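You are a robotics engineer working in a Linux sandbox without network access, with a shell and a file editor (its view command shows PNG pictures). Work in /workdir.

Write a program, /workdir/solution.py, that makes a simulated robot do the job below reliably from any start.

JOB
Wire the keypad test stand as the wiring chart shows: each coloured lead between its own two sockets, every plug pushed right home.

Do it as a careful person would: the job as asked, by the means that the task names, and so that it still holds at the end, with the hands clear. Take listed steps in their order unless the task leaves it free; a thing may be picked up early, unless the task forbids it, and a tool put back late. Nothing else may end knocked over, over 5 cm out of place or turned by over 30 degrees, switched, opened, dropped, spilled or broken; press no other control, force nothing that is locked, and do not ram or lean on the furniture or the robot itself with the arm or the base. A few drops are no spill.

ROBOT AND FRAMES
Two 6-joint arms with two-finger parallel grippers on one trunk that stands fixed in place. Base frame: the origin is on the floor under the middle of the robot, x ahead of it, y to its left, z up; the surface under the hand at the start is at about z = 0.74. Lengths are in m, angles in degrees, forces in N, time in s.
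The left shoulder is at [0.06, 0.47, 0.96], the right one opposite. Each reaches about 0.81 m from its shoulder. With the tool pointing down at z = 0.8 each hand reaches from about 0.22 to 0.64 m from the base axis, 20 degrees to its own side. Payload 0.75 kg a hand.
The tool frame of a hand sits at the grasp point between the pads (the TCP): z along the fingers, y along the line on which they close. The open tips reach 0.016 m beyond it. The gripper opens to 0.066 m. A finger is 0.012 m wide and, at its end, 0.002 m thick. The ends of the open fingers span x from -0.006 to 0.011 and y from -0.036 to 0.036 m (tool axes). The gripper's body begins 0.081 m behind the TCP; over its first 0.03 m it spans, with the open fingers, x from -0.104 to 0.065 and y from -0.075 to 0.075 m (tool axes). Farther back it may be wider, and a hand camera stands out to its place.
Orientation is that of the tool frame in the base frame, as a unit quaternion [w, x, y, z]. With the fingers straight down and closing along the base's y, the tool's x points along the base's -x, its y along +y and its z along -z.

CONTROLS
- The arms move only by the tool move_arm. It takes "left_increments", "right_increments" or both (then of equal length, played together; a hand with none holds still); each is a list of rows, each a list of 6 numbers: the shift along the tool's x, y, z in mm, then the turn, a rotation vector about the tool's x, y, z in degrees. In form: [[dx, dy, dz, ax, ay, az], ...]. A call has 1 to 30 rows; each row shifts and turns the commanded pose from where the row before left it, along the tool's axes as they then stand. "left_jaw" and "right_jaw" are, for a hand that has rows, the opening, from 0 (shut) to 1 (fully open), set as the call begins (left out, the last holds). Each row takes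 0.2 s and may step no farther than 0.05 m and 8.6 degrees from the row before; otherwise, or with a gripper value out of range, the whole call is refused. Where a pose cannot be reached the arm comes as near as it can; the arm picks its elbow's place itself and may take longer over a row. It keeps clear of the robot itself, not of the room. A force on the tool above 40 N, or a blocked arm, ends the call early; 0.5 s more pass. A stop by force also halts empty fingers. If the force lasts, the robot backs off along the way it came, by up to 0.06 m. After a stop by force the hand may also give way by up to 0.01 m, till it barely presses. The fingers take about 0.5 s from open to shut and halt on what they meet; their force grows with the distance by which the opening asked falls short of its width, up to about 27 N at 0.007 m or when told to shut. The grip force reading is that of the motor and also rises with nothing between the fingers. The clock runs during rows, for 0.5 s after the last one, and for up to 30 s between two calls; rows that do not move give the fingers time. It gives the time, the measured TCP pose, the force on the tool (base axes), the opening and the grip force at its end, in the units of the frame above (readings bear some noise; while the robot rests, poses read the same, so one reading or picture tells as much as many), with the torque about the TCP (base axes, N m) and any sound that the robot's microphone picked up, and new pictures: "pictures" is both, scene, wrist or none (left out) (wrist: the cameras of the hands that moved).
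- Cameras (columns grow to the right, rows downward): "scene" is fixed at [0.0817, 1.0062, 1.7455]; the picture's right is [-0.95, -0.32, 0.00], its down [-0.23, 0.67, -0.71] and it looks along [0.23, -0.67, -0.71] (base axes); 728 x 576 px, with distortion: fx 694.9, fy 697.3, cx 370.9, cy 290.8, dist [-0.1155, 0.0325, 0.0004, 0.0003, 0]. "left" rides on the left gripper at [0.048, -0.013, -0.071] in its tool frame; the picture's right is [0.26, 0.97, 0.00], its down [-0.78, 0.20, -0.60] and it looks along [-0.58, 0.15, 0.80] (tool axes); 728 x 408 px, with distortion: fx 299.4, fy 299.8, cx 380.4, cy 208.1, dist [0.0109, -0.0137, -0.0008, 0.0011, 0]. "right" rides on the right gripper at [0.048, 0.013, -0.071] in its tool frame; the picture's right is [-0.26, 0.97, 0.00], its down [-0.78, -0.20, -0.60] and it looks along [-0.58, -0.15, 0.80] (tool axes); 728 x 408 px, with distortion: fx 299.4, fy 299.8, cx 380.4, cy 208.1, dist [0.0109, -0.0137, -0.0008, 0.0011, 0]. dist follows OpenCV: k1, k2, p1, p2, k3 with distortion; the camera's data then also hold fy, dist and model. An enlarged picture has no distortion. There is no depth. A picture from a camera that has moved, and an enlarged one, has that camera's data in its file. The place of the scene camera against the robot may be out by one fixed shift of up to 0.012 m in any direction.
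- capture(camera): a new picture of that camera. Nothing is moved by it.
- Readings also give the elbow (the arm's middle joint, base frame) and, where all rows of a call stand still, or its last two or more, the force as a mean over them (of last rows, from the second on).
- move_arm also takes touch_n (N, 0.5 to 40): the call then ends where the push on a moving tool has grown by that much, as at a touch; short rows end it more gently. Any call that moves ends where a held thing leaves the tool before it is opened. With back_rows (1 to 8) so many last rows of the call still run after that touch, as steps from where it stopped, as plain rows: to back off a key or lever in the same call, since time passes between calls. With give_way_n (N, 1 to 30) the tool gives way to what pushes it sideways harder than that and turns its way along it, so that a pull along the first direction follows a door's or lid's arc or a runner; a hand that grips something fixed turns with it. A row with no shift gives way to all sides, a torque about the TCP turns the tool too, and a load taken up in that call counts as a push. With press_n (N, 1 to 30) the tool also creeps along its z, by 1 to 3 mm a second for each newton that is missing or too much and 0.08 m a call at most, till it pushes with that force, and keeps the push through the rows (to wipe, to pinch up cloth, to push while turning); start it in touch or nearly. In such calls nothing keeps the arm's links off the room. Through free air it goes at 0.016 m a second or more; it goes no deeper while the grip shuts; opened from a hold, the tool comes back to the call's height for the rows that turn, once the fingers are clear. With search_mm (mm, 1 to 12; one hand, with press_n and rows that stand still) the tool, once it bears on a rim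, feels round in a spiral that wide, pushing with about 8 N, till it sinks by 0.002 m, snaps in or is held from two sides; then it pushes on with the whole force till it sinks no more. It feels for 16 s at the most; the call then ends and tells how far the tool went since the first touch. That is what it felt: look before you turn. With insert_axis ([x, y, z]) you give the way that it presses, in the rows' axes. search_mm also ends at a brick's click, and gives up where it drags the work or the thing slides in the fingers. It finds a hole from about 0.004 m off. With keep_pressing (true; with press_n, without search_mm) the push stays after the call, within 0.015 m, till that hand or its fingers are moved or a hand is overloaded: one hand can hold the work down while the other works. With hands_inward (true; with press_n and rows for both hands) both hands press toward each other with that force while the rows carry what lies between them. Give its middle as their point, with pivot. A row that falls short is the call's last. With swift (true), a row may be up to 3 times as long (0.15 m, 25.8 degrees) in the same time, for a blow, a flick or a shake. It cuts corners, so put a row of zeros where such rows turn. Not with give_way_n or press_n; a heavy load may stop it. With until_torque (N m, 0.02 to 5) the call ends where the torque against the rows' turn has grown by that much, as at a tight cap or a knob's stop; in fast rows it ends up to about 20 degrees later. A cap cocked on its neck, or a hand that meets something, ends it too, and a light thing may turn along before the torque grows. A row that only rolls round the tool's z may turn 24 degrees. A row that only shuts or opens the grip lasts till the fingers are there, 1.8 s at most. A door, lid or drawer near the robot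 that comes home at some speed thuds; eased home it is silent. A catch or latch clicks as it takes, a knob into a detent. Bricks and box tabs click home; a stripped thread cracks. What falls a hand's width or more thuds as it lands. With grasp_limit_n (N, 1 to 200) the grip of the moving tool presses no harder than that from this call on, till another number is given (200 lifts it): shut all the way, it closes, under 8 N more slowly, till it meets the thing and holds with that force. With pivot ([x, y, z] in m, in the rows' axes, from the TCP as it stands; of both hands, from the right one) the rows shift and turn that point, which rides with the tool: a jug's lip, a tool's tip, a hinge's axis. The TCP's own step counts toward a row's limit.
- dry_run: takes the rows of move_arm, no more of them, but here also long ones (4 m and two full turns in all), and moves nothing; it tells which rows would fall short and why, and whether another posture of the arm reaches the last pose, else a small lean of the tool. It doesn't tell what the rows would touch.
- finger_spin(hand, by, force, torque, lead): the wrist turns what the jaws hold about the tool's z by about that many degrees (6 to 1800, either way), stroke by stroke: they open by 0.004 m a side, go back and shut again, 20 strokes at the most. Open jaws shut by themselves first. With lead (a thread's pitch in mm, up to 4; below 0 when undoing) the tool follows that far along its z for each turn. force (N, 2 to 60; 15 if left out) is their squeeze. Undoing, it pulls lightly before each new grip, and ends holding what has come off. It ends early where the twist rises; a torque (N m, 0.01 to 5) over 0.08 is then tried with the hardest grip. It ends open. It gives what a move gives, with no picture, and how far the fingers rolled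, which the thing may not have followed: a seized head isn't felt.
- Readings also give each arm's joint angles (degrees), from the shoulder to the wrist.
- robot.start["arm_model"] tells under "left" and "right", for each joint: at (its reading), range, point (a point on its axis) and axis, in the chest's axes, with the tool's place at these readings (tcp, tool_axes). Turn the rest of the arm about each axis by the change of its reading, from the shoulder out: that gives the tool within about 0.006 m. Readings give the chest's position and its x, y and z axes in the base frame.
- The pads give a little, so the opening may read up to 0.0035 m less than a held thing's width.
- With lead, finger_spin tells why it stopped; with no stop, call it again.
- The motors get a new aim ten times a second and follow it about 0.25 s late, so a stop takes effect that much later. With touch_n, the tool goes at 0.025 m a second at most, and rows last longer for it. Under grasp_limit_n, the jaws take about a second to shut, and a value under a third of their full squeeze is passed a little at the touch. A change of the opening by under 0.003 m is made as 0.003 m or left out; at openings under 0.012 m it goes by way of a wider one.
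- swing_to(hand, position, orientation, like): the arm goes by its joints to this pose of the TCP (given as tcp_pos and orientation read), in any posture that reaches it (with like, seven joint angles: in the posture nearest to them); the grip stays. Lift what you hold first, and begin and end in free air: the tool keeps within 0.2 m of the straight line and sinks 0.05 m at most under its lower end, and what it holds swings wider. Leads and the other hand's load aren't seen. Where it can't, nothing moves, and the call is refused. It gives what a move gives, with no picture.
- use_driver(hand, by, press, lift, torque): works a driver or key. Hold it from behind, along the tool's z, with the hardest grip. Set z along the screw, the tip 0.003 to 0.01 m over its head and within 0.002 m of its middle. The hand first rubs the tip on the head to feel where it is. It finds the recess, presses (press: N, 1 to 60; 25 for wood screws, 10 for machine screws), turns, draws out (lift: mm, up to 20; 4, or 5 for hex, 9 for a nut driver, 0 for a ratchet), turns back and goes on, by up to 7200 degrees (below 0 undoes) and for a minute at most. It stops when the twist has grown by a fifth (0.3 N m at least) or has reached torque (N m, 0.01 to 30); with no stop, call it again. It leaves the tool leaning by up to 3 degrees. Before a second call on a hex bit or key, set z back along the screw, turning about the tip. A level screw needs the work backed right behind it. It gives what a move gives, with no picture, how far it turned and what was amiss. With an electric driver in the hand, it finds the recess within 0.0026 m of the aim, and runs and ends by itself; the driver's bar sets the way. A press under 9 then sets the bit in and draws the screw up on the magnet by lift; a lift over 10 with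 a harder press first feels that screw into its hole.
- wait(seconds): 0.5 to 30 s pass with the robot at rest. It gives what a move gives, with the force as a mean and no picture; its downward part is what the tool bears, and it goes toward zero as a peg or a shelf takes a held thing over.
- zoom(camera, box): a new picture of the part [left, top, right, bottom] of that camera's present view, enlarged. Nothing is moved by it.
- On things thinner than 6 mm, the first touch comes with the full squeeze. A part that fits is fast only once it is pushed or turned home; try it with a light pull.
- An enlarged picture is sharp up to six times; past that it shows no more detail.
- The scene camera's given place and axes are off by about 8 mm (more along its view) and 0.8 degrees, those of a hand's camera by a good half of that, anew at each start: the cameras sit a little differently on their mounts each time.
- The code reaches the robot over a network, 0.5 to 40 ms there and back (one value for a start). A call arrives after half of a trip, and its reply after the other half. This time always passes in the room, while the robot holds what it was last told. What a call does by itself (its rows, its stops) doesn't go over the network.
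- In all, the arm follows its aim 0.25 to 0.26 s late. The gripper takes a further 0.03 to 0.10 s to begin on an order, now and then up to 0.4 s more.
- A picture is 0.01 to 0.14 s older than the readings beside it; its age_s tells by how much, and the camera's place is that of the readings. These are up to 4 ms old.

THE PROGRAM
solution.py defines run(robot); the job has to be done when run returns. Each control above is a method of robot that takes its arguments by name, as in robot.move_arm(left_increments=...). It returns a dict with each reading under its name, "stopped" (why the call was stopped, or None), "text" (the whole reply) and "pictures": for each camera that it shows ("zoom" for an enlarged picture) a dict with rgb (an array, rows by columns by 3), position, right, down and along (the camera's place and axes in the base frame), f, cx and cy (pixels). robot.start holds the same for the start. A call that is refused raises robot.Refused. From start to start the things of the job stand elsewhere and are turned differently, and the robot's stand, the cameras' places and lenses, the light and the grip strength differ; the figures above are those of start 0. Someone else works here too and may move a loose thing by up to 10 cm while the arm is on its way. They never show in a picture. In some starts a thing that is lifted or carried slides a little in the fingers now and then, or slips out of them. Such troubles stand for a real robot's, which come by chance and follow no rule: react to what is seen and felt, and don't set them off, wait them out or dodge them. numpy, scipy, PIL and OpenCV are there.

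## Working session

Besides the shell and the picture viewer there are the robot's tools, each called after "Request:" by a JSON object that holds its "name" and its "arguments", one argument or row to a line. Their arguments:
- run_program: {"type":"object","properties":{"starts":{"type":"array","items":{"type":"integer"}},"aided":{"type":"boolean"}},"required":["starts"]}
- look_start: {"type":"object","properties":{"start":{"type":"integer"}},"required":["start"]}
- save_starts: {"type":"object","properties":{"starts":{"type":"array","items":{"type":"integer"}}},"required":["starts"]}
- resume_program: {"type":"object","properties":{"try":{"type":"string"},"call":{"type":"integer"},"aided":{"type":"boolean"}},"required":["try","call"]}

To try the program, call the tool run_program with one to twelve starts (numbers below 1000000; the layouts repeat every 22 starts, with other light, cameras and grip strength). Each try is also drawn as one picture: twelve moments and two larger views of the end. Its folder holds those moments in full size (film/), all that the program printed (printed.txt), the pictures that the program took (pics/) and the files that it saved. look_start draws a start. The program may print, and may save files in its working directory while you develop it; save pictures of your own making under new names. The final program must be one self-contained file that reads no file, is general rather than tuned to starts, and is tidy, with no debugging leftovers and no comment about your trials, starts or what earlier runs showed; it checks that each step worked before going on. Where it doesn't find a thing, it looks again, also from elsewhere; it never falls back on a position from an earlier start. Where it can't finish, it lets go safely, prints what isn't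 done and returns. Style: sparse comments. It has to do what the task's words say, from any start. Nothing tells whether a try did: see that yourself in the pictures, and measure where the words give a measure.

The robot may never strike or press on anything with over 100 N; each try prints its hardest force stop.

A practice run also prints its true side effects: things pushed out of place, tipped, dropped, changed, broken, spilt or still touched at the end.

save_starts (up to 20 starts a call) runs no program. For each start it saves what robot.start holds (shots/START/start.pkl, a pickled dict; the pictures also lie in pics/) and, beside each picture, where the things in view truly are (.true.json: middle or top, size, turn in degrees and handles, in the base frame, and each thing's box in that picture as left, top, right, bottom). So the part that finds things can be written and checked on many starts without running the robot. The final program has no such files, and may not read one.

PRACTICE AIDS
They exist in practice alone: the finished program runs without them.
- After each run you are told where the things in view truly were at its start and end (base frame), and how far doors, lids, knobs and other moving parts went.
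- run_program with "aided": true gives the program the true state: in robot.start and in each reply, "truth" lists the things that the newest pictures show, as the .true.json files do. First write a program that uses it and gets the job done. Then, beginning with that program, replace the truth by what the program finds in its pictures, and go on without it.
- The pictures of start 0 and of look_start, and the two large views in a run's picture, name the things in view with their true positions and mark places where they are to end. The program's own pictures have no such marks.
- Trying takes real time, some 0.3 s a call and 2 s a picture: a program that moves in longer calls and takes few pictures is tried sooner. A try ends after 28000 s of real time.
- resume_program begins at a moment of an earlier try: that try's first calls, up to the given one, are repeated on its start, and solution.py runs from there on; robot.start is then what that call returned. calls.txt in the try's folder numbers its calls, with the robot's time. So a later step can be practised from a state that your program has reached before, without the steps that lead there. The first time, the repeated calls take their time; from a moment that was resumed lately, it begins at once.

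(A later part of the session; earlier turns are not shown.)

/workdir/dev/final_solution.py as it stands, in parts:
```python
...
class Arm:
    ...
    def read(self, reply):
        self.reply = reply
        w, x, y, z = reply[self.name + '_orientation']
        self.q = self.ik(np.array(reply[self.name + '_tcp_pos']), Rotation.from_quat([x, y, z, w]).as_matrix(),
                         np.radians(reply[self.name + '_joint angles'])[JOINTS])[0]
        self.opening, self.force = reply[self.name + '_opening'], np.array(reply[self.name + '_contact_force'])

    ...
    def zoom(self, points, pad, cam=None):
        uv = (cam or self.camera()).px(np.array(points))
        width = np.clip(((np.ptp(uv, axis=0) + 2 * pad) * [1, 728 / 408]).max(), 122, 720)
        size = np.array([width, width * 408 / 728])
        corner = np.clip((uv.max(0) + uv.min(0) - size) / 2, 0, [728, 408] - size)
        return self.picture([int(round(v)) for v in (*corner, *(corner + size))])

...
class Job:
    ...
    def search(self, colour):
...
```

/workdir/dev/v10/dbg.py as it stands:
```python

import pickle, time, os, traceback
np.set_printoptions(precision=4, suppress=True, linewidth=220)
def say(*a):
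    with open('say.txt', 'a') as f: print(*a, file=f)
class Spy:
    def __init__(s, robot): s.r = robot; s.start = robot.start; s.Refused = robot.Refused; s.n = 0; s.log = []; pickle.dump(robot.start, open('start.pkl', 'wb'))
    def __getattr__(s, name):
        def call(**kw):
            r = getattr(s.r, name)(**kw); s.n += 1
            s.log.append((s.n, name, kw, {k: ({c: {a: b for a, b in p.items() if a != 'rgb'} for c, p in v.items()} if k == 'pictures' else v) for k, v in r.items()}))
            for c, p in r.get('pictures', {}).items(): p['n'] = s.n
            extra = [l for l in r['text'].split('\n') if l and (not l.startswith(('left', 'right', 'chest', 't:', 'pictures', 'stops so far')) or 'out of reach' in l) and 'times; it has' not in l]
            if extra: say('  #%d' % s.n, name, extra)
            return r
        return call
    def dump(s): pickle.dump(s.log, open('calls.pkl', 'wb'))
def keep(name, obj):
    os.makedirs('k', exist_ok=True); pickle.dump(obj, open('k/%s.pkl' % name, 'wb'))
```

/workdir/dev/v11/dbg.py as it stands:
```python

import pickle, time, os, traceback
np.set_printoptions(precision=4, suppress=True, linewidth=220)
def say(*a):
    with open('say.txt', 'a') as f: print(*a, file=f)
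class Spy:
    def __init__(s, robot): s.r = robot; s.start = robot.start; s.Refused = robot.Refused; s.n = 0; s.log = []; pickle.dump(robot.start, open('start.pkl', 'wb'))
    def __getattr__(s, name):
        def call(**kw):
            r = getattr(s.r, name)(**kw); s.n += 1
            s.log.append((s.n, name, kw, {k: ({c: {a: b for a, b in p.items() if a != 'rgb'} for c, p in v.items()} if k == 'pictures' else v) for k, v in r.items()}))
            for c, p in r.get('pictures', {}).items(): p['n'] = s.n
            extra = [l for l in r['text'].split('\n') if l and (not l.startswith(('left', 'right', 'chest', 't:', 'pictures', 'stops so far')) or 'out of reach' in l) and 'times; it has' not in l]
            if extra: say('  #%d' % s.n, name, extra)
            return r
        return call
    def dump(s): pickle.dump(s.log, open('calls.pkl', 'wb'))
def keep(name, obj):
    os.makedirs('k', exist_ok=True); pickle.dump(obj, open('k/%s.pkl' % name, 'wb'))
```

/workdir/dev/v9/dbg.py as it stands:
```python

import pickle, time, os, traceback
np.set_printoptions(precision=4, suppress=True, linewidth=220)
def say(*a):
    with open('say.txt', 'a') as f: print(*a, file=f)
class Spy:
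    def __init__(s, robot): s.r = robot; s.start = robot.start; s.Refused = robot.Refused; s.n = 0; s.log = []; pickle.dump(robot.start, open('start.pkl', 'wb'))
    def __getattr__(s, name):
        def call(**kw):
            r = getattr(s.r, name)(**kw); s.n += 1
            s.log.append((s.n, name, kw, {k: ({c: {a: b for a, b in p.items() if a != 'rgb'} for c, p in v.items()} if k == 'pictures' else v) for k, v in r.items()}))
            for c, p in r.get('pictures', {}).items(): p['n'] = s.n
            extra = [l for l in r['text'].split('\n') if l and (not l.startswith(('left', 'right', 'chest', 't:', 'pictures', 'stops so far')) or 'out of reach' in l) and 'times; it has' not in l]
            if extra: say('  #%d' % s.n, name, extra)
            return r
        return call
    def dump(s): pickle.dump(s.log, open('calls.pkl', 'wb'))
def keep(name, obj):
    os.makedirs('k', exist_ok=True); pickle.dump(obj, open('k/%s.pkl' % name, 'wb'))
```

Request:
{"name": "run_program", "arguments": {
  "starts": [132,133,134,136,137,138,139,140,141,142,143,144]
}}

```text
start 132: the program ran to its end; ended at 385 s after 299 calls; force stops 0; side effects: none; picture: runs/045_start132/film.png
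truly, at the start (base frame, m): black test lead middle [0.446, 0.431, 0.743]; black plug middle [0.536, 0.5, 0.746], turned -76.0 degrees; black plug middle [0.558, 0.413, 0.746], turned -76.0 degrees; red test lead middle [0.321, 0.253, 0.743]; red plug middle [0.435, 0.259, 0.746], turned -110.0 degrees; red plug middle [0.403, 0.174, 0.746], turned -110.0 degrees; green test lead middle [0.33, 0.057, 0.743]; green plug middle [0.433, 0.106, 0.746], turned -88.0 degrees; green plug middle [0.437, 0.016, 0.746], turned -88.0 degrees; yellow test lead middle [0.33, -0.1, 0.744]; yellow plug middle [0.417, -0.028, 0.746], turned -71.0 degrees; yellow plug middle [0.443, -0.108, 0.747], turned -74.0 degrees; blue test lead middle [0.38, -0.187, 0.743]; blue plug middle [0.494, -0.193, 0.746], turned -116.0 degrees; blue plug middle [0.454, -0.273, 0.746], turned -115.0 degrees; red test weight middle [0.33, 0.575, 0.748], turned -90.0 degrees
truly, at the end (base frame, m): black test lead middle [0.402, 0.186, 0.767]; black plug middle [0.49, 0.085, 0.775], turned -91.0 degrees; black plug middle [0.49, 0.275, 0.776], turned -90.0 degrees; red test lead middle [0.391, 0.242, 0.757]; red plug middle [0.49, 0.317, 0.776], turned -90.0 degrees; red plug middle [0.49, 0.169, 0.776], turned -90.0 degrees; green test lead middle [0.389, 0.171, 0.758]; green plug middle [0.49, 0.233, 0.776], turned -90.0 degrees; green plug middle [0.49, 0.127, 0.776], turned -90.0 degrees; yellow test lead middle [0.387, -0.032, 0.758]; yellow plug middle [0.49, 0.001, 0.776], turned -90.0 degrees; yellow plug middle [0.49, -0.063, 0.776], turned -90.0 degrees; blue test lead middle [0.39, -0.032, 0.763]; blue plug middle [0.49, 0.043, 0.776], turned -89.0 degrees; blue plug middle [0.49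, -0.105, 0.776], turned -90.0 degrees; red test weight middle [0.33, 0.575, 0.748], turned -90.0 degrees

start 133: the program ran to its end; ended at 399 s after 328 calls; force stops 0; side effects: none; picture: runs/045_start133/film.png
truly, at the start (base frame, m): black test lead middle [0.324, 0.364, 0.743]; black plug middle [0.406, 0.443, 0.746], turned -69.0 degrees; black plug middle [0.437, 0.359, 0.746], turned -69.0 degrees; red test lead middle [0.251, 0.085, 0.743]; red plug middle [0.307, 0.174, 0.746], turned -63.0 degrees; red plug middle [0.372, 0.105, 0.746], turned -63.0 degrees; green test lead middle [0.316, 0.086, 0.743]; green plug middle [0.426, 0.115, 0.746], turned -101.0 degrees; green plug middle [0.413, 0.025, 0.746], turned -98.0 degrees; yellow test lead middle [0.285, -0.058, 0.743]; yellow plug middle [0.392, -0.018, 0.746], turned -93.0 degrees; yellow plug middle [0.387, -0.108, 0.746], turned -93.0 degrees; blue test lead middle [0.358, -0.198, 0.743]; blue plug middle [0.472, -0.2, 0.746], turned -114.0 degrees; blue plug middle [0.435, -0.282, 0.746], turned -114.0 degrees
truly, at the end (base frame, m): black test lead middle [0.399, 0.179, 0.767]; black plug middle [0.49, 0.085, 0.776], turned -91.0 degrees; black plug middle [0.49, 0.275, 0.776], turned -89.0 degrees; red test lead middle [0.391, 0.243, 0.757]; red plug middle [0.49, 0.317, 0.776], turned -90.0 degrees; red plug middle [0.49, 0.169, 0.776], turned -90.0 degrees; green test lead middle [0.392, 0.167, 0.763]; green plug middle [0.49, 0.233, 0.776], turned -90.0 degrees; green plug middle [0.49, 0.127, 0.776], turned -90.0 degrees; yellow test lead middle [0.387, -0.033, 0.758]; yellow plug middle [0.49, 0.001, 0.776], turned -90.0 degrees; yellow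 plug middle [0.49, -0.063, 0.776], turned -90.0 degrees; blue test lead middle [0.39, -0.031, 0.763]; blue plug middle [0.49, -0.105, 0.776], turned -90.0 degrees; red test weight middle [0.33, 0.575, 0.748], turned -90.0 degrees; blue test weight middle [0.41, 0.61, 0.75], turned -90.0 degrees

start 134: the program ran to its end; ended at 398 s after 318 calls; force stops 0; side effects: none; picture: runs/045_start134/film.png
truly, at the start (base frame, m): black test lead middle [0.333, 0.387, 0.743]; black plug middle [0.446, 0.369, 0.746], turned -123.0 degrees; black plug middle [0.397, 0.293, 0.746], turned -123.0 degrees; red test lead middle [0.339, 0.226, 0.743]; red plug middle [0.452, 0.231, 0.746], turned -110.0 degrees; red plug middle [0.421, 0.147, 0.746], turned -110.0 degrees; green test lead middle [0.306, 0.082, 0.743]; green plug middle [0.419, 0.098, 0.746], turned -105.0 degrees; green plug middle [0.395, 0.011, 0.746], turned -105.0 degrees; yellow test lead middle [0.327, -0.123, 0.743]; yellow plug middle [0.435, -0.084, 0.746], turned -93.0 degrees; yellow plug middle [0.43, -0.174, 0.746], turned -93.0 degrees; blue test lead middle [0.469, -0.277, 0.743]; blue plug middle [0.582, -0.263, 0.746], turned -106.0 degrees; blue plug middle [0.557, -0.349, 0.746], turned -106.0 degrees
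truly, at the end (base frame, m): black test lead middle [0.404, 0.136, 0.767]; black plug middle [0.49, 0.035, 0.775], turned -92.0 degrees; black plug middle [0.49, 0.225, 0.776], turned -90.0 degrees; red test lead middle [0.391, 0.194, 0.758]; red plug middle [0.49, 0.267, 0.776], turned -90.0 degrees; red plug middle [0.49, 0.119, 0.776], turned -90.0 degrees; green test lead middle [0.389, 0.118, 0.758]; green plug middle [0.49, 0.183, 0.776], turned -90.0 degrees; green plug middle [0.49, 0.077, 0.776], turned -90.0 degrees; yellow test lead middle [0.387, -0.079, 0.758]; yellow plug middle [0.49, -0.049, 0.776], turned -90.0 degrees; yellow plug middle [0.49, -0.113, 0.776], turned -90.0 degrees; blue test lead middle [0.39, -0.079, 0.762]; blue plug middle [0.49, -0.007, 0.776], turned -90.0 degrees; blue plug middle [0.49, -0.155, 0.776], turned -90.0 degrees; red test weight middle [0.33, 0.525, 0.748], turned -90.0 degrees

start 136: the program ran to its end; ended at 427 s after 339 calls; force stops 0; side effects: none; picture: runs/045_start136/film.png
truly, at the start (base frame, m): black test lead middle [0.37, 0.462, 0.743]; black plug middle [0.46, 0.532, 0.746], turned -76.0 degrees; black plug middle [0.482, 0.445, 0.746], turned -76.0 degrees; red test lead middle [0.309, 0.192, 0.744]; red plug middle [0.411, 0.241, 0.746], turned -88.0 degrees; red plug middle [0.416, 0.151, 0.746], turned -88.0 degrees; green test lead middle [0.318, 0.142, 0.743]; green plug middle [0.414, 0.204, 0.746], turned -80.0 degrees; green plug middle [0.429, 0.115, 0.746], turned -80.0 degrees; yellow test lead middle [0.272, 0.024, 0.743]; yellow plug middle [0.376, 0.071, 0.746], turned -89.0 degrees; yellow plug middle [0.378, -0.019, 0.746], turned -89.0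 degrees; blue test lead middle [0.351, -0.256, 0.743]; blue plug middle [0.417, -0.163, 0.746], turned -59.0 degrees; blue plug middle [0.464, -0.24, 0.746], turned -59.0 degrees
truly, at the end (base frame, m): black test lead middle [0.403, 0.236, 0.768]; black plug middle [0.49, 0.135, 0.776], turned -91.0 degrees; black plug middle [0.49, 0.325, 0.776], turned -90.0 degrees; red test lead middle [0.391, 0.291, 0.758]; red plug middle [0.49, 0.367, 0.776], turned -90.0 degrees; red plug middle [0.49, 0.219, 0.776], turned -90.0 degrees; green test lead middle [0.389, 0.22, 0.758]; green plug middle [0.49, 0.283, 0.776], turned -90.0 degrees; green plug middle [0.49, 0.177, 0.776], turned -90.0 degrees; yellow test lead middle [0.387, 0.021, 0.759]; yellow plug middle [0.49, 0.051, 0.776], turned -90.0 degrees; yellow plug middle [0.49, -0.013, 0.776], turned -90.0 degrees; blue test lead middle [0.445, 0.056, 0.772]; blue plug middle [0.49, -0.055, 0.776], turned -91.0 degrees; blue plug middle [0.49, 0.093, 0.776], turned -90.0 degrees; red test weight middle [0.33, 0.625, 0.748], turned -90.0 degrees

start 137: the program ran to its end; ended at 428 s after 366 calls; force stops 0; side effects: none; picture: runs/045_start137/film.png
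truly, at the start (base frame, m): black test lead middle [0.261, 0.272, 0.743]; black plug middle [0.359, 0.331, 0.746], turned -82.0 degrees; black plug middle [0.371, 0.242, 0.746], turned -82.0 degrees; red test lead middle [0.28, 0.134, 0.744]; red plug middle [0.372, 0.202, 0.746], turned -80.0 degrees; red plug middle [0.395, 0.096, 0.746], turned -85.0 degrees; green test lead middle [0.265, 0.129, 0.743]; green plug middle [0.378, 0.141, 0.746], turned -105.0 degrees; green plug middle [0.351, 0.056, 0.746], turned -104.0 degrees; yellow test lead middle [0.282, -0.021, 0.743]; yellow plug middle [0.396, -0.026, 0.746], turned -116.0 degrees; yellow plug middle [0.357, -0.107, 0.746], turned -116.0 degrees; blue test lead middle [0.306, -0.226, 0.743]; blue plug middle [0.42, -0.22, 0.746], turned -110.0 degrees; blue plug middle [0.389, -0.304, 0.746], turned -110.0 degrees; wiring chart middle [0.73, 0.09, 0.873], turned -84.0 degrees
truly, at the end (base frame, m): black test lead middle [0.348, 0.193, 0.764]; black plug middle [0.44, 0.275, 0.776], turned -90.0 degrees; black plug middle [0.44, 0.085, 0.776], turned -91.0 degrees; red test lead middle [0.345, 0.227, 0.759]; red plug middle [0.44, 0.317, 0.776], turned -90.0 degrees; red plug middle [0.44, 0.169, 0.776], turned -90.0 degrees; green test lead middle [0.338, 0.171, 0.761]; green plug middle [0.44, 0.233, 0.776], turned -90.0 degrees; green plug middle [0.44, 0.127, 0.777], turned -90.0 degrees; yellow test lead middle [0.337, -0.03, 0.759]; yellow plug middle [0.44, 0.001, 0.776], turned -90.0 degrees; yellow plug middle [0.44, -0.063, 0.776], turned -90.0 degrees; blue test lead middle [0.34, -0.032, 0.762]; blue plug middle [0.44, 0.043, 0.776], turned -90.0 degrees; blue plug middle [0.44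, -0.105, 0.776], turned -90.0 degrees; red test weight middle [0.28, 0.575, 0.748], turned -90.0 degrees

start 138: the program ran to its end; ended at 388 s after 303 calls; force stops 0; side effects: none; picture: runs/045_start138/film.png
truly, at the start (base frame, m): black test lead middle [0.349, 0.469, 0.743]; black plug middle [0.462, 0.459, 0.746], turned -118.0 degrees; black plug middle [0.42, 0.38, 0.746], turned -118.0 degrees; red test lead middle [0.24, 0.165, 0.743]; red plug middle [0.353, 0.184, 0.747], turned -104.0 degrees; red plug middle [0.331, 0.097, 0.746], turned -104.0 degrees; green test lead middle [0.325, 0.166, 0.743]; green plug middle [0.432, 0.203, 0.746], turned -94.0 degrees; green plug middle [0.426, 0.114, 0.746], turned -94.0 degrees; yellow test lead middle [0.298, -0.106, 0.743]; yellow plug middle [0.39, -0.039, 0.746], turned -77.0 degrees; yellow plug middle [0.41, -0.127, 0.746], turned -77.0 degrees; blue test lead middle [0.387, -0.214, 0.743]; blue plug middle [0.5, -0.229, 0.746], turned -121.0 degrees; blue plug middle [0.454, -0.306, 0.746], turned -121.0 degrees; red test weight middle [0.33, 0.575, 0.748], turned -90.0 degrees
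truly, at the end (base frame, m): black test lead middle [0.404, 0.182, 0.774]; black plug middle [0.489, 0.086, 0.776], turned -92.0 degrees; black plug middle [0.49, 0.275, 0.776], turned -90.0 degrees; red test lead middle [0.391, 0.244, 0.759]; red plug middle [0.49, 0.317, 0.776], turned -90.0 degrees; red plug middle [0.49, 0.169, 0.776], turned -90.0 degrees; green test lead middle [0.388, 0.178, 0.758]; green plug middle [0.49, 0.233, 0.776], turned -90.0 degrees; green plug middle [0.49, 0.127, 0.776], turned -90.0 degrees; yellow test lead middle [0.387, -0.033, 0.758]; yellow plug middle [0.49, 0.001, 0.776], turned -90.0 degrees; yellow plug middle [0.49, -0.063, 0.776], turned -90.0 degrees; blue test lead middle [0.39, -0.032, 0.763]; blue plug middle [0.49, 0.043, 0.776], turned -89.0 degrees; blue plug middle [0.49, -0.105, 0.776], turned -89.0 degrees; red test weight middle [0.33, 0.575, 0.748], turned -90.0 degrees

start 139: the program ran to its end; ended at 401 s after 316 calls; force stops 0; side effects: none; picture: runs/045_start139/film.png
truly, at the start (base frame, m): black test lead middle [0.412, 0.409, 0.743]; black plug middle [0.506, 0.472, 0.746], turned -79.0 degrees; black plug middle [0.523, 0.384, 0.746], turned -79.0 degrees; red test lead middle [0.323, 0.207, 0.743]; red plug middle [0.425, 0.255, 0.746], turned -88.0 degrees; red plug middle [0.428, 0.165, 0.746], turned -88.0 degrees; green test lead middle [0.315, 0.039, 0.743]; green plug middle [0.405, 0.109, 0.746], turned -75.0 degrees; green plug middle [0.428, 0.022, 0.746], turned -75.0 degrees; yellow test lead middle [0.337, -0.103, 0.743]; yellow plug middle [0.429, -0.036, 0.746], turned -77.0 degrees; yellow plug middle [0.449, -0.124, 0.746], turned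 -77.0 degrees; blue test lead middle [0.265, -0.162, 0.744]; blue plug middle [0.377, -0.177, 0.747], turned -120.0 degrees; blue plug middle [0.333, -0.255, 0.746], turned -123.0 degrees; red test weight middle [0.33, 0.575, 0.748], turned -90.0 degrees
truly, at the end (base frame, m): black test lead middle [0.403, 0.186, 0.769]; black plug middle [0.49, 0.085, 0.776], turned -91.0 degrees; black plug middle [0.49, 0.275, 0.776], turned -90.0 degrees; red test lead middle [0.391, 0.241, 0.758]; red plug middle [0.49, 0.317, 0.776], turned -90.0 degrees; red plug middle [0.49, 0.169, 0.776], turned -90.0 degrees; green test lead middle [0.389, 0.171, 0.758]; green plug middle [0.49, 0.233, 0.776], turned -90.0 degrees; green plug middle [0.49, 0.127, 0.776], turned -90.0 degrees; yellow test lead middle [0.387, -0.034, 0.758]; yellow plug middle [0.49, 0.001, 0.776], turned -90.0 degrees; yellow plug middle [0.49, -0.063, 0.776], turned -90.0 degrees; blue test lead middle [0.391, -0.028, 0.759]; blue plug middle [0.49, 0.043, 0.776], turned -89.0 degrees; blue plug middle [0.49, -0.105, 0.776], turned -90.0 degrees; red test weight middle [0.33, 0.575, 0.748], turned -90.0 degrees

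start 140: the program ran to its end; ended at 423 s after 315 calls; force stops 0; side effects: none; picture: runs/045_start140/film.png
truly, at the start (base frame, m): black test lead middle [0.315, 0.432, 0.743]; black plug middle [0.429, 0.43, 0.746], turned -114.0 degrees; black plug middle [0.392, 0.348, 0.746], turned -114.0 degrees; red test lead middle [0.249, 0.137, 0.744]; red plug middle [0.319, 0.237, 0.746], turned -56.0 degrees; red plug middle [0.35, 0.155, 0.747], turned -51.0 degrees; green test lead middle [0.275, 0.044, 0.744]; green plug middle [0.37, 0.087, 0.746], turned -94.0 degrees; green plug middle [0.388, 0.003, 0.746], turned -91.0 degrees; yellow test lead middle [0.272, -0.145, 0.743]; yellow plug middle [0.364, -0.077, 0.746], turned -77.0 degrees; yellow plug middle [0.384, -0.165, 0.746], turned -77.0 degrees; blue test lead middle [0.419, -0.357, 0.743]; blue plug middle [0.502, -0.279, 0.746], turned -70.0 degrees; blue plug middle [0.533, -0.363, 0.746], turned -70.0 degrees; wiring chart middle [0.725, -0.008, 0.873], turned -95.0 degrees
truly, at the end (base frame, m): black test lead middle [0.351, 0.135, 0.766]; black plug middle [0.44, 0.035, 0.776], turned -91.0 degrees; black plug middle [0.44, 0.225, 0.776], turned -90.0 degrees; red test lead middle [0.342, 0.187, 0.758]; red plug middle [0.44, 0.267, 0.776], turned -90.0 degrees; red plug middle [0.44, 0.119, 0.776], turned -90.0 degrees; green test lead middle [0.343, 0.131, 0.76]; green plug middle [0.44, 0.183, 0.776], turned -90.0 degrees; green plug middle [0.44, 0.077, 0.776], turned -90.0 degrees; yellow test lead middle [0.337, -0.084, 0.76]; yellow plug middle [0.44, -0.049, 0.776], turned -90.0 degrees; yellow plug middle [0.44, -0.113, 0.776], turned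 -90.0 degrees; blue test lead middle [0.341, -0.081, 0.758]; blue plug middle [0.44, -0.007, 0.776], turned -90.0 degrees; blue plug middle [0.44, -0.155, 0.776], turned -89.0 degrees; red test weight middle [0.28, 0.525, 0.748], turned -90.0 degrees

start 141: the program ran to its end; ended at 424 s after 338 calls; force stops 0; side effects: none; picture: runs/045_start141/film.png
truly, at the start (base frame, m): black test lead middle [0.306, 0.453, 0.743]; black plug middle [0.419, 0.439, 0.746], turned -120.0 degrees; black plug middle [0.373, 0.362, 0.746], turned -120.0 degrees; red test lead middle [0.325, 0.161, 0.744]; red plug middle [0.437, 0.178, 0.746], turned -104.0 degrees; red plug middle [0.415, 0.092, 0.746], turned -104.0 degrees; green test lead middle [0.339, 0.086, 0.743]; green plug middle [0.444, 0.131, 0.746], turned -91.0 degrees; green plug middle [0.443, 0.041, 0.746], turned -90.0 degrees; yellow test lead middle [0.327, -0.064, 0.743]; yellow plug middle [0.426, -0.008, 0.746], turned -84.0 degrees; yellow plug middle [0.436, -0.098, 0.746], turned -84.0 degrees; blue test lead middle [0.29, -0.172, 0.743]; blue plug middle [0.402, -0.193, 0.746], turned -124.0 degrees; blue plug middle [0.352, -0.268, 0.746], turned -124.0 degrees
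truly, at the end (base frame, m): black test lead middle [0.403, 0.186, 0.767]; black plug middle [0.49, 0.085, 0.776], turned -90.0 degrees; black plug middle [0.49, 0.275, 0.776], turned -89.0 degrees; red test lead middle [0.391, 0.243, 0.758]; red plug middle [0.49, 0.317, 0.776], turned -90.0 degrees; red plug middle [0.49, 0.169, 0.776], turned -90.0 degrees; green test lead middle [0.389, 0.17, 0.758]; green plug middle [0.49, 0.233, 0.776], turned -90.0 degrees; green plug middle [0.49, 0.127, 0.776], turned -90.0 degrees; yellow test lead middle [0.387, -0.033, 0.758]; yellow plug middle [0.49, 0.001, 0.776], turned -89.0 degrees; yellow plug middle [0.49, -0.063, 0.776], turned -90.0 degrees; blue test lead middle [0.39, -0.031, 0.764]; blue plug middle [0.49, 0.043, 0.776], turned -90.0 degrees; blue plug middle [0.49, -0.105, 0.776], turned -89.0 degrees; bearing cap middle [0.51, 0.61, 0.749], turned -87.0 degrees

start 142: the program ran to its end; ended at 426 s after 322 calls; force stops 0; side effects: none; picture: runs/045_start142/film.png
truly, at the start (base frame, m): black test lead middle [0.253, 0.344, 0.743]; black plug middle [0.365, 0.36, 0.746], turned -105.0 degrees; black plug middle [0.342, 0.274, 0.746], turned -105.0 degrees; red test lead middle [0.345, 0.193, 0.743]; red plug middle [0.453, 0.226, 0.746], turned -96.0 degrees; red plug middle [0.444, 0.137, 0.746], turned -96.0 degrees; green test lead middle [0.341, -0.069, 0.743]; green plug middle [0.44, -0.013, 0.746], turned -84.0 degrees; green plug middle [0.449, -0.102, 0.746], turned -84.0 degrees; yellow test lead middle [0.251, -0.094, 0.743]; yellow plug middle [0.357, -0.061, 0.747], turned -91.0 degrees; yellow plug middle [0.356, -0.13, 0.746], turned -89.0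 degrees; blue test lead middle [0.308, -0.228, 0.743]; blue plug middle [0.423, -0.222, 0.746], turned -107.0 degrees; blue plug middle [0.39, -0.305, 0.746], turned -111.0 degrees; red test weight middle [0.33, 0.525, 0.748], turned -90.0 degrees
truly, at the end (base frame, m): black test lead middle [0.413, 0.134, 0.769]; black plug middle [0.49, 0.035, 0.776], turned -91.0 degrees; black plug middle [0.49, 0.225, 0.776], turned -89.0 degrees; red test lead middle [0.392, 0.192, 0.757]; red plug middle [0.49, 0.267, 0.776], turned -90.0 degrees; red plug middle [0.49, 0.119, 0.776], turned -90.0 degrees; green test lead middle [0.397, 0.132, 0.775]; green plug middle [0.49, 0.077, 0.776], turned -90.0 degrees; green plug middle [0.49, 0.183, 0.776], turned -90.0 degrees; yellow test lead middle [0.39, -0.061, 0.759]; yellow plug middle [0.49, -0.049, 0.776], turned -90.0 degrees; yellow plug middle [0.49, -0.113, 0.776], turned -90.0 degrees; blue test lead middle [0.39, -0.081, 0.762]; blue plug middle [0.49, -0.007, 0.776], turned -90.0 degrees; blue plug middle [0.49, -0.155, 0.776], turned -90.0 degrees; red test weight middle [0.33, 0.525, 0.748], turned -90.0 degrees

start 143: the program ran to its end; ended at 407 s after 314 calls; force stops 0; side effects: none; picture: runs/045_start143/film.png
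truly, at the start (base frame, m): black test lead middle [0.459, 0.35, 0.743]; black plug middle [0.533, 0.436, 0.746], turned -64.0 degrees; black plug middle [0.572, 0.354, 0.746], turned -64.0 degrees; red test lead middle [0.261, 0.124, 0.744]; red plug middle [0.371, 0.152, 0.746], turned -99.0 degrees; red plug middle [0.357, 0.064, 0.746], turned -99.0 degrees; green test lead middle [0.287, 0.053, 0.743]; green plug middle [0.393, 0.096, 0.746], turned -91.0 degrees; green plug middle [0.391, 0.007, 0.746], turned -91.0 degrees; yellow test lead middle [0.29, -0.097, 0.743]; yellow plug middle [0.391, -0.044, 0.746], turned -85.0 degrees; yellow plug middle [0.398, -0.134, 0.746], turned -85.0 degrees; blue test lead middle [0.347, -0.248, 0.743]; blue plug middle [0.461, -0.238, 0.746], turned -109.0 degrees; blue plug middle [0.432, -0.324, 0.746], turned -109.0 degrees
truly, at the end (base frame, m): black test lead middle [0.403, 0.135, 0.769]; black plug middle [0.49, 0.035, 0.776], turned -90.0 degrees; black plug middle [0.49, 0.225, 0.776], turned -89.0 degrees; red test lead middle [0.392, 0.191, 0.757]; red plug middle [0.49, 0.267, 0.776], turned -90.0 degrees; red plug middle [0.49, 0.119, 0.776], turned -90.0 degrees; green test lead middle [0.389, 0.119, 0.76]; green plug middle [0.49, 0.183, 0.776], turned -90.0 degrees; green plug middle [0.49, 0.077, 0.776], turned -90.0 degrees; yellow test lead middle [0.387, -0.082, 0.758]; yellow plug middle [0.49, -0.049, 0.776], turned -90.0 degrees; yellow plug middle [0.49, -0.113, 0.776], turned -90.0 degrees; blue test lead middle [0.39, -0.081, 0.762]; blue plug middle [0.49, -0.007, 0.776], turned -90.0 degrees; blue plug middle [0.49, -0.155, 0.776], turned -90.0 degrees; red test weight middle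 [0.33, 0.525, 0.748], turned -90.0 degrees

start 144: the program ran to its end; ended at 438 s after 337 calls; force stops 0; side effects: none; picture: runs/045_start144/film.png
truly, at the start (base frame, m): black test lead middle [0.47, 0.353, 0.743]; black plug middle [0.578, 0.319, 0.746], turned -84.0 degrees; red test lead middle [0.286, 0.209, 0.743]; red plug middle [0.392, 0.25, 0.746], turned -92.0 degrees; red plug middle [0.389, 0.16, 0.746], turned -92.0 degrees; green test lead middle [0.3, 0.027, 0.743]; green plug middle [0.41, 0.057, 0.746], turned -98.0 degrees; green plug middle [0.397, -0.031, 0.746], turned -99.0 degrees; yellow test lead middle [0.271, -0.026, 0.744]; yellow plug middle [0.377, 0.015, 0.746], turned -89.0 degrees; yellow plug middle [0.375, -0.072, 0.746], turned -94.0 degrees; blue test lead middle [0.241, -0.132, 0.742]; blue plug middle [0.355, -0.128, 0.746], turned -111.0 degrees; blue plug middle [0.323, -0.211, 0.746], turned -111.0 degrees
truly, at the end (base frame, m): black test lead middle [0.412, 0.133, 0.768]; black plug middle [0.49, 0.035, 0.776], turned -91.0 degrees; black plug middle [0.49, 0.225, 0.776], turned -89.0 degrees; red test lead middle [0.391, 0.193, 0.757]; red plug middle [0.49, 0.267, 0.776], turned -90.0 degrees; red plug middle [0.49, 0.119, 0.776], turned -90.0 degrees; green test lead middle [0.388, 0.131, 0.76]; green plug middle [0.49, 0.183, 0.776], turned -90.0 degrees; green plug middle [0.49, 0.077, 0.776], turned -90.0 degrees; yellow test lead middle [0.387, -0.078, 0.758]; yellow plug middle [0.49, -0.049, 0.776], turned -90.0 degrees; yellow plug middle [0.49, -0.113, 0.776], turned -90.0 degrees; blue test lead middle [0.39, -0.083, 0.759]; blue plug middle [0.489, -0.007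, 0.776], turned -89.0 degrees; blue plug middle [0.49, -0.155, 0.776], turned -90.0 degrees; red test weight middle [0.33, 0.525, 0.748], turned -90.0 degrees
```

```bash
cd /workdir; for d in runs/045_*; do echo -n "$d:$(wc -c < $d/printed.txt) "; done; echo; cat tmp/last.py; python tmp/last.py 133 138 144
```

```text
runs/045_start132:0 runs/045_start133:0 runs/045_start134:0 runs/045_start136:0 runs/045_start137:0 runs/045_start138:0 runs/045_start139:0 runs/045_start140:0 runs/045_start141:0 runs/045_start142:0 runs/045_start143:0 runs/045_start144:0 
# last.py starts...: the last ten close-ups of each run
import sys,glob,os,cv2,numpy as np
rows=[]
for s in sys.argv[1:]:
    d=sorted(glob.glob(f'/workdir/runs/*_start{s}'))[-1]
    fs=sorted(glob.glob(d+'/pics/*zoom.png'))[-10:]
    ims=[cv2.resize(cv2.imread(f),(340,190),interpolation=cv2.INTER_AREA) for f in fs]
    cv2.putText(ims[0],s,(4,18),0,0.6,(0,255,255),2)
    rows+=[np.hstack(ims[:5]),np.hstack(ims[5:])]
cv2.imwrite('/workdir/tmp/o.png',np.vstack(rows))
```

View /workdir/tmp/o.png

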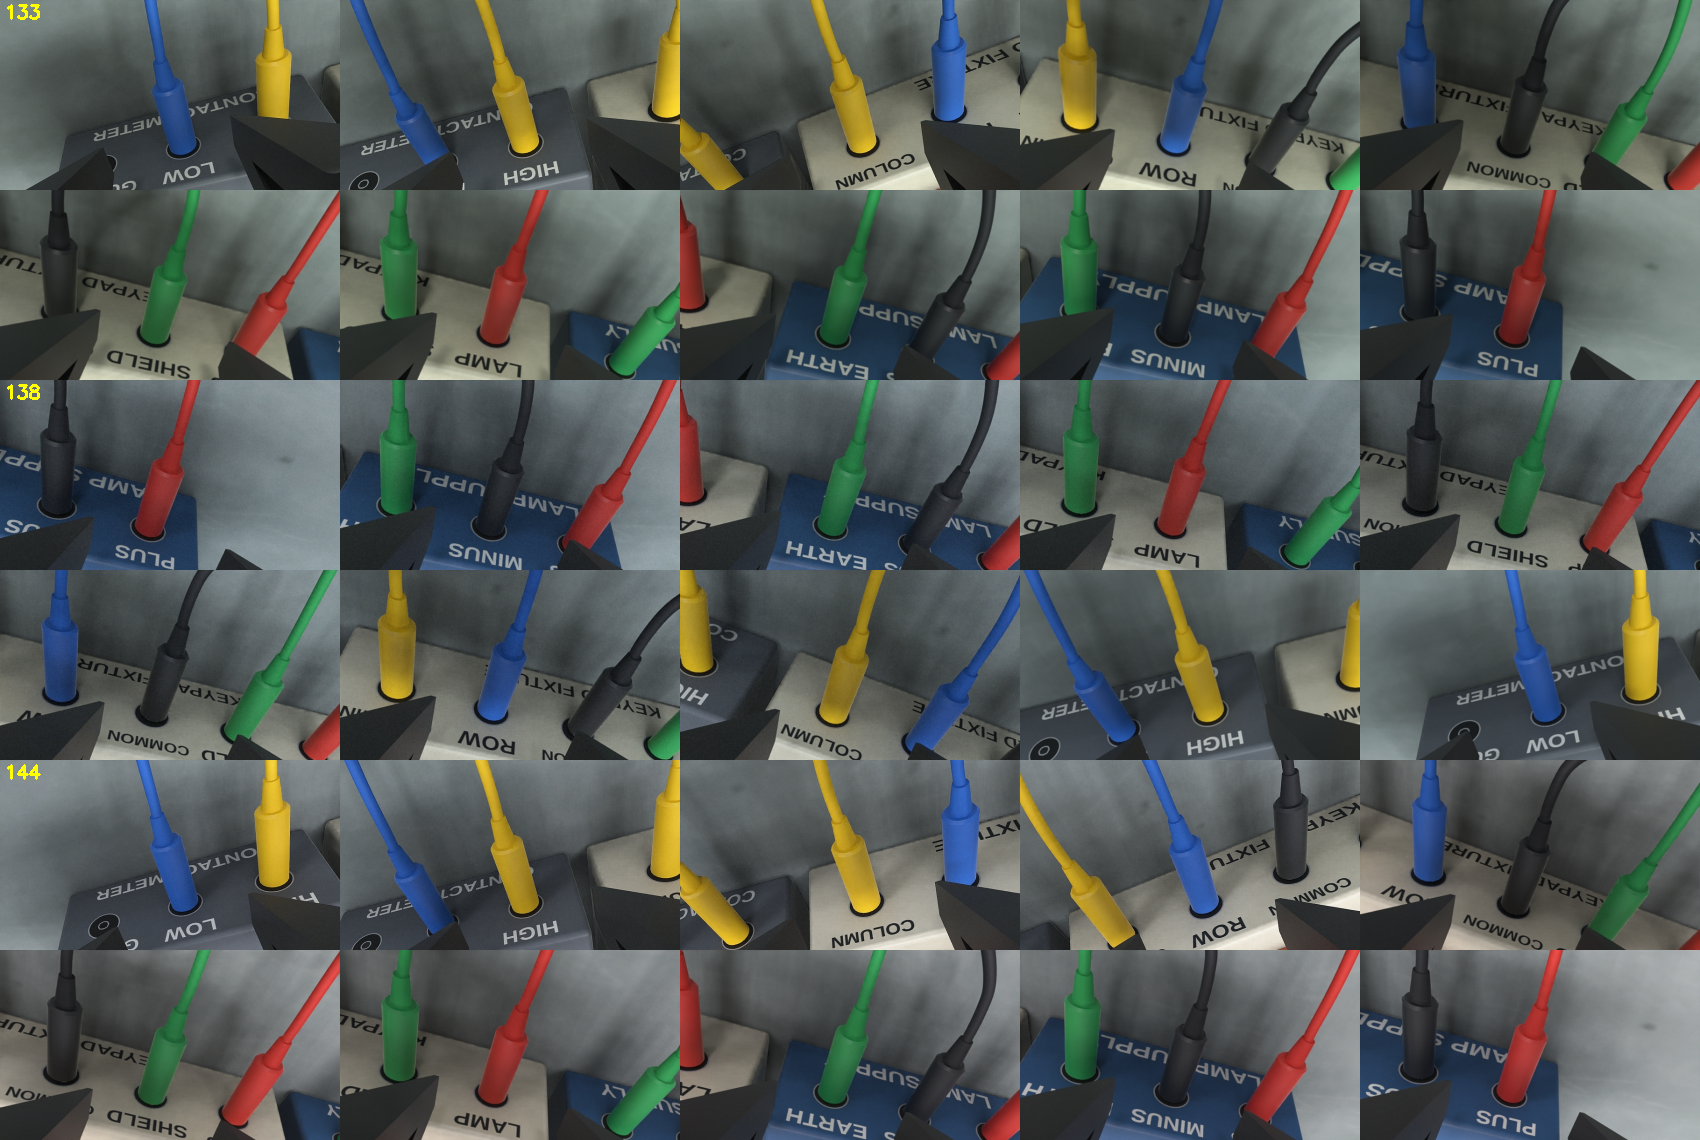

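```bash
cd /workdir; f=$(ls shots/*/pics/*scene.true.json | head -1); head -c 700 $f; echo; cat tmp/dv.py; cat tmp/rp.py; tail -3 runs/045_start138/calls.txt runs/045_start144/calls.txt; ls runs/045_start138
```

```text
{"time_s": 0.0, "things": [{"name": "black test lead", "centre": [0.446, 0.431, 0.743], "corners": [[0.392, 0.451, 0.742], [0.411, 0.385, 0.742], [0.532, 0.406, 0.746], [0.51, 0.494, 0.746]], "top_z": 0.746, "box": [222, 402, 309, 456]}, {"name": "black plug", "centre": [0.536, 0.5, 0.746], "size": [0.013, 0.013, 0.057], "yaw": -76.0, "tilt": 90, "foot_top_z": [0.74, 0.753], "box": [190, 440, 223, 450]}, {"name": "black plug", "centre": [0.558, 0.413, 0.746], "size": [0.013, 0.013, 0.057], "yaw": -76.0, "tilt": 90, "foot_top_z": [0.74, 0.753], "box": [204, 396, 236, 406]}, {"name": "red test lead", "centre": [0.321, 0.253, 0.743], "corners": [[0.269, 0.236, 0.742], [0.379, 0.184, 0.746], [0.
# dv.py runs...: replays with the dev code, tells where it first asks for something else than the run did
import sys; sys.path.insert(0,'/workdir/tmp')
from rp import *
for run in sys.argv[1:]:
    g=loadv(''); r=Replay(run); r.dump=lambda:None; said=[]; first=[]
    g['say']=lambda *a: said.append(' '.join(map(str,a)))
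    class W:
        start=r.start; Refused=r.Refused
        n=property(lambda s:r.n)
        def dump(s): pass
        def __getattr__(s,name):
            def call(**kw):
                if r.n<len(r.log):
                    _,nm,k,_=r.log[r.n]
                    same=nm==name and k.keys()==kw.keys() and all(np.shape(k[x])==np.shape(kw[x]) and (isinstance(k[x],str) or abs(np.array(k[x])-np.array(kw[x])).max()<0.3) for x in k)
                    if not same: first.append(r.n+1); raise Done()
                return getattr(r,name)(**kw)
            return call
    try: g['Job'](W()).work()
    except Done: pass
    except Exception as e: print('EXC',repr(e))
    print(run,'calls',len(r.log),'diverges',first)
    if first:
        keys=[l for l in said if l.startswith(('=====','   TOW','TROUB','   options'))][-2:]
        for l in keys: print('    ',l.replace('np.float64','').replace('array','').replace('  ','')[:220])
        old=[l.strip() for l in open(f'/workdir/runs/{run}/say.txt') if l.startswith('   TOW') and 'call %d '%(first[0]-1) in l]
        for l in old: print('  was',l.replace('np.float64','').replace('array','').replace('  ','')[:220])
# replay a run with the code version that made it; collects hooks
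import sys; sys.path.insert(0,'/workdir/tmp')
from lib import *
def loadv(ver):
    g={}
    d='/workdir/dev/'+(ver+'/' if ver else '')
    src=''.join(open(d+f).read() for f in ('vis.py','arm.py','plan.py','dbg.py','main.py'))
    exec(compile(src,'lib','exec'),g); g['say']=lambda *a:None
    return g
def collect(run,ver):
    g=loadv(ver); r=Replay(run); r.dump=lambda:None; out=[]
    def wrap(name):
        f=g[name]
        def w(cam,*a,**k):
            res=f(cam,*a,**k)
            pic={x:v for x,v in cam.pic.items() if x!='rgb'}
            out.append(dict(fn=name,n=r.n,pic=pic,R=cam.R,p=cam.p,args=[x for x in a if not callable(x) and getattr(x,'size',0)<100 and not isinstance(x,list)],res=(tuple(res) if name=='fit_plug' else res) if name!='fit_rings' else (res[0] and (res[0].R,res[0].p),res[1]),
              arms=[(x.name,x.q.copy(),x.opening,x.mount_R,x.mount_p,x.pose()) for x in job.out],stand=job.stand.copy(),plugged=set(job.plugged),
              grid=(a[1][0,0],a[1][-1,-1]) if name=='find_plugs' else None))
            return res
        g[name]=w
    for n in ('fit_plug','find_plugs','fit_rings'): wrap(n)
    job=g['Job'](r)
    try: job.work()
    except Done: pass
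    except Exception as e: print(e)
    pickle.dump(out,open(f'/workdir/runs/{run}/hooks.pkl','wb')); print(run,len(out),r.n)
if __name__=='__main__':
    for run in sys.argv[2:]: collect(run,sys.argv[1])
calls.txt
film
film.png
pics
printed.txt
solution.pytail: option used in invalid context -- 3
```

```bash
cd /workdir; python - <<'E'
import glob,cv2,numpy as np
def z(s,i): return cv2.imread(sorted(glob.glob(f'runs/045_start{s}/pics/*zoom.png'))[-10:][i])
def crop(im,cx,cy,lab):
    h,w=im.shape[:2]; x,y=int(cx/340*w),int(cy/190*h); r=int(w*0.11)
    c=cv2.resize(im[max(0,y-r):y+r,x-r:x+r],(420,420),interpolation=cv2.INTER_CUBIC).astype(np.float32)
    c=(255*(c/255)**0.6).astype(np.uint8); cv2.putText(c,lab,(4,22),0,0.7,(0,255,255),2); return c
a=[crop(z(138,5),155,140,'138 black'),crop(z(133,4),158,145,'133 black'),crop(z(144,4),156,145,'144 black'),crop(z(138,1),150,145,'138 black MINUS')]
b=[crop(z(144,3),185,145,'144 blue ROW'),crop(z(144,2),183,145,'144 yellow'),crop(z(144,0),183,145,'144 blue LOW'),crop(z(138,6),155,145,'138 blue ROW')]
cv2.imwrite('tmp/o.png',np.vstack([np.hstack(a),np.hstack(b)]))
E
```

```text
(no output)
```

View /workdir/tmp/o.png

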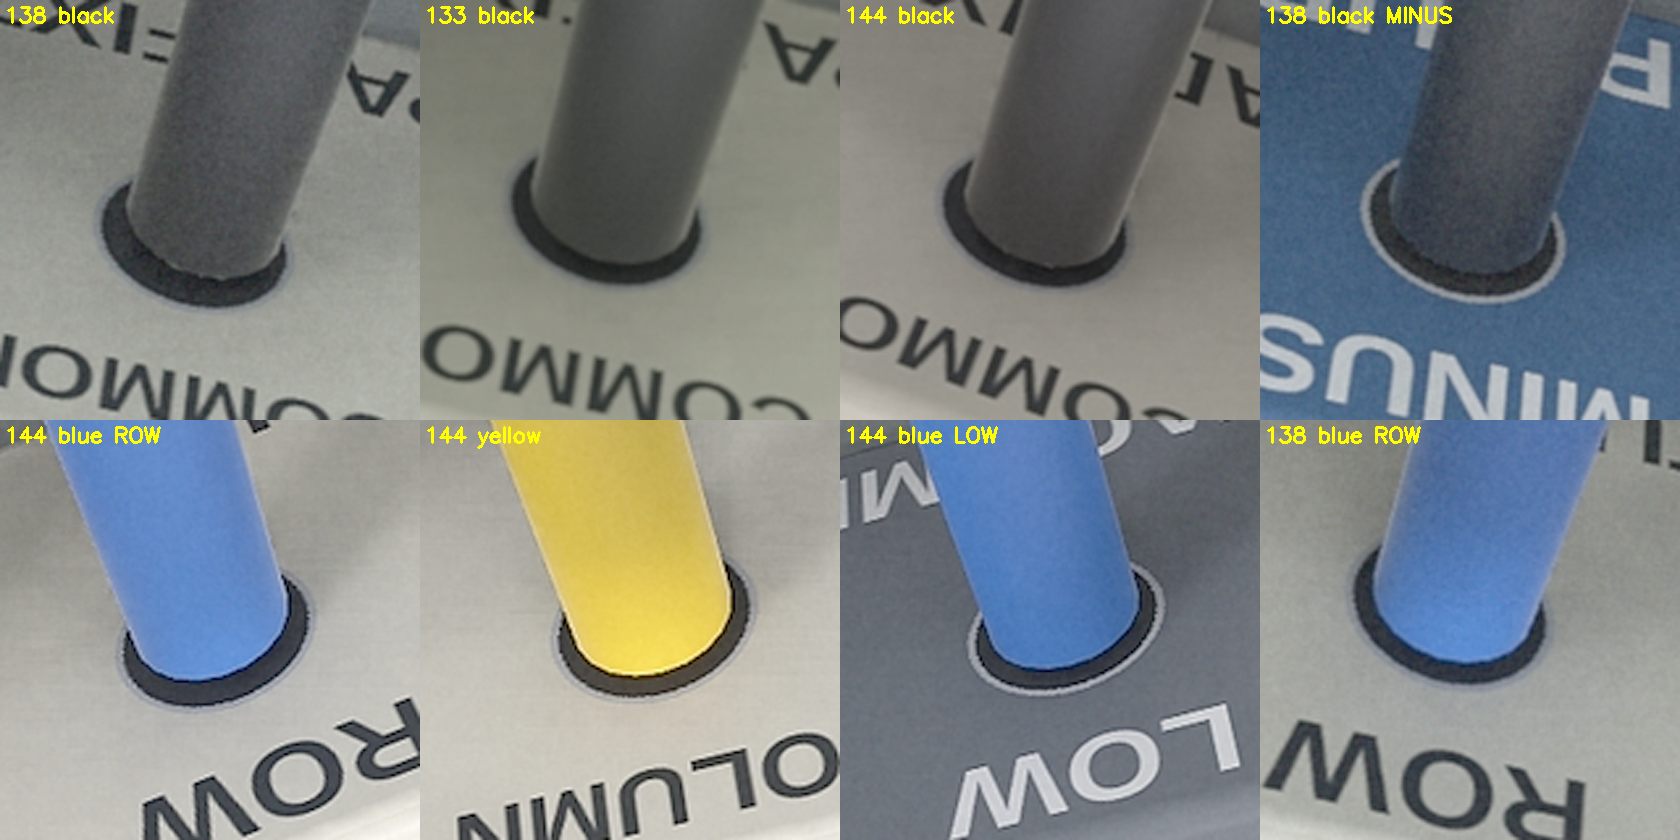

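```bash
cd /workdir; cat > tmp/gaps.py <<'E'
import glob,re,sys,numpy as np
rows=[]
for d in sorted(sum((glob.glob(f'runs/{r}_*') for r in sys.argv[1:]),[])):
    try: L=open(d+'/say.txt').read().split('\n')
    except: continue
    pushes=[]; cur=None; colour=None; recs=[]
    for i,l in enumerate(L):
        if l.startswith('=====') and 'check' not in l: colour=l.split()[1]; opened=eval(re.search(r'\[.*\]',l).group())
        if l.startswith('   options'): pass
        if l.startswith('   push'):
            f=int(l.split()[1]); t=L[i+1]
            m=re.search(r'tip \[ *([-\d.]+).*F \[ *([-\d.]+)',t)
            if m: pushes.append((f,float(m[1]),float(m[2]),'snap' in t))
        if l.startswith('   rest'):
            if pushes and pushes[-1][3]: recs.append((colour,opened,pushes,i))
            pushes=[]
    final={}
    for l in L:
        if l.startswith('   seated'):
            w=l.split(); g=float(w[w.index('gap')+1]); c=float(w[w.index('gap')+2])
            final.setdefault(int(w[1]),(w[2],g,c,w[3],float(w[6])))
    for k,(colour,opened,p,i) in enumerate(recs):
        nxt=[r for r in recs[k+1:] if r[0]==colour]
        s=[x for x in opened if not nxt or x not in nxt[0][1]]
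        if len(s)==1 and s[0] in final and colour!='black' and final[s[0]][2]>0.15:
            sn=[x for x in p if x[3]]
            rows.append((final[s[0]][1],d[5:],s[0],len(opened),sn[0][0],sn[0][2],sn[-1][0],sn[-1][2],sn[0][1],sn[-1][1]))
rows.sort()
a=np.array([[r[0],*r[2:]] for r in rows])
for g in sorted(set(a[:,0])):
    b=a[a[:,0]==g]; print('gap',g,'n',len(b),'first-of-two %.2f'%(b[:,2]==2).mean(),'snapF %.1f'%b[:,3].mean(),'blocked snap %.2f'%(b[:,4]>-6).mean(),'blocked last %.2f'%(b[:,6]>-6).mean(),'last F %.1f'%b[b[:,6]<-6,6].mean())
for r in rows[-26:]: print(r)
E
python tmp/gaps.py 033 039 043 2>/dev/null
```

```text
gap -0.8 n 2 first-of-two 0.50 snapF 20.5 blocked snap 0.00 blocked last 0.00 last F -27.2
gap -0.6 n 22 first-of-two 0.41 snapF 19.1 blocked snap 0.14 blocked last 0.41 last F -25.3
gap -0.4 n 82 first-of-two 0.50 snapF 19.8 blocked snap 0.17 blocked last 0.28 last F -25.6
gap -0.2 n 89 first-of-two 0.47 snapF 19.8 blocked snap 0.10 blocked last 0.18 last F -25.1
gap 0.0 n 67 first-of-two 0.61 snapF 20.0 blocked snap 0.07 blocked last 0.10 last F -25.9
gap 0.2 n 21 first-of-two 0.43 snapF 19.4 blocked snap 0.05 blocked last 0.24 last F -26.6
gap 0.4 n 2 first-of-two 0.00 snapF 18.0 blocked snap 0.50 blocked last 0.50 last F -26.5
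gap 0.6 n 1 first-of-two 0.00 snapF 26.0 blocked snap 1.00 blocked last 1.00 last F nan
gap 0.8 n 2 first-of-two 0.50 snapF 21.5 blocked snap 1.00 blocked last 1.00 last F nan
(0.2, '033_start64', 3, 1, 19, -19.9, 21, -26.6, 13.3, 14.2)
(0.2, '033_start65', 0, 1, 21, -19.0, 22, -23.5, 13.9, 13.8)
(0.2, '033_start68', 3, 1, 19, -19.0, 21, -25.3, 13.4, 13.6)
(0.2, '033_start69', 0, 1, 19, -15.3, 21, -26.1, 14.4, 14.8)
(0.2, '033_start69', 6, 1, 19, -19.5, 21, -1.6, 13.5, 14.3)
(0.2, '033_start71', 2, 2, 19, -19.8, 21, -26.2, 13.9, 15.1)
(0.2, '033_start75', 2, 2, 19, -18.6, 21, -27.3, 12.0, 13.8)
(0.2, '033_start75', 3, 1, 19, -21.9, 21, -26.6, 14.0, 14.2)
(0.2, '039_start88', 4, 1, 22, -18.6, 24, -0.6, 14.8, 14.9)
(0.2, '039_start90', 2, 2, 19, -23.2, 21, -27.5, 13.3, 13.7)
(0.2, '039_start90', 6, 2, 19, -20.3, 21, 0.5, 13.0, 13.6)
(0.2, '039_start93', 6, 2, 19, -0.5, 21, -0.6, 14.0, 14.5)
(0.2, '039_start93', 9, 1, 19, -24.1, 21, -26.0, 13.8, 13.9)
(0.2, '039_start95', 9, 1, 22, -22.1, 24, -29.5, 12.3, 14.3)
(0.2, '039_start96', 9, 1, 15, -13.1, 19, -24.2, 13.2, 13.6)
(0.2, '043_start101', 2, 2, 19, -18.4, 21, -25.7, 13.7, 14.2)
(0.2, '043_start101', 9, 2, 19, -22.1, 21, 0.1, 13.9, 13.6)
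(0.2, '043_start128', 9, 2, 21, -20.5, 22, -27.8, 14.8, 15.7)
(0.2, '043_start130', 8, 1, 19, -22.0, 21, -28.9, 13.4, 14.0)
(0.2, '043_start131', 0, 1, 21, -23.1, 22, -27.5, 14.2, 14.1)
(0.2, '043_start135', 0, 2, 19, -15.9, 21, -26.9, 13.1, 13.3)
(0.4, '033_start65', 6, 1, 15, -14.9, 19, -26.5, 14.8, 15.1)
(0.4, '043_start126', 7, 1, 21, 1.6, 22, -0.5, 12.9, 13.6)
(0.6, '043_start101', 8, 1, 26, -0.5, 26, 0.9, 12.7, 12.9)
(0.8, '033_start69', 8, 1, 19, 1.4, 21, -2.5, 11.1, 11.2)
(0.8, '033_start71', 7, 2, 24, 0.8, 26, 0.6, 13.4, 13.5)
```

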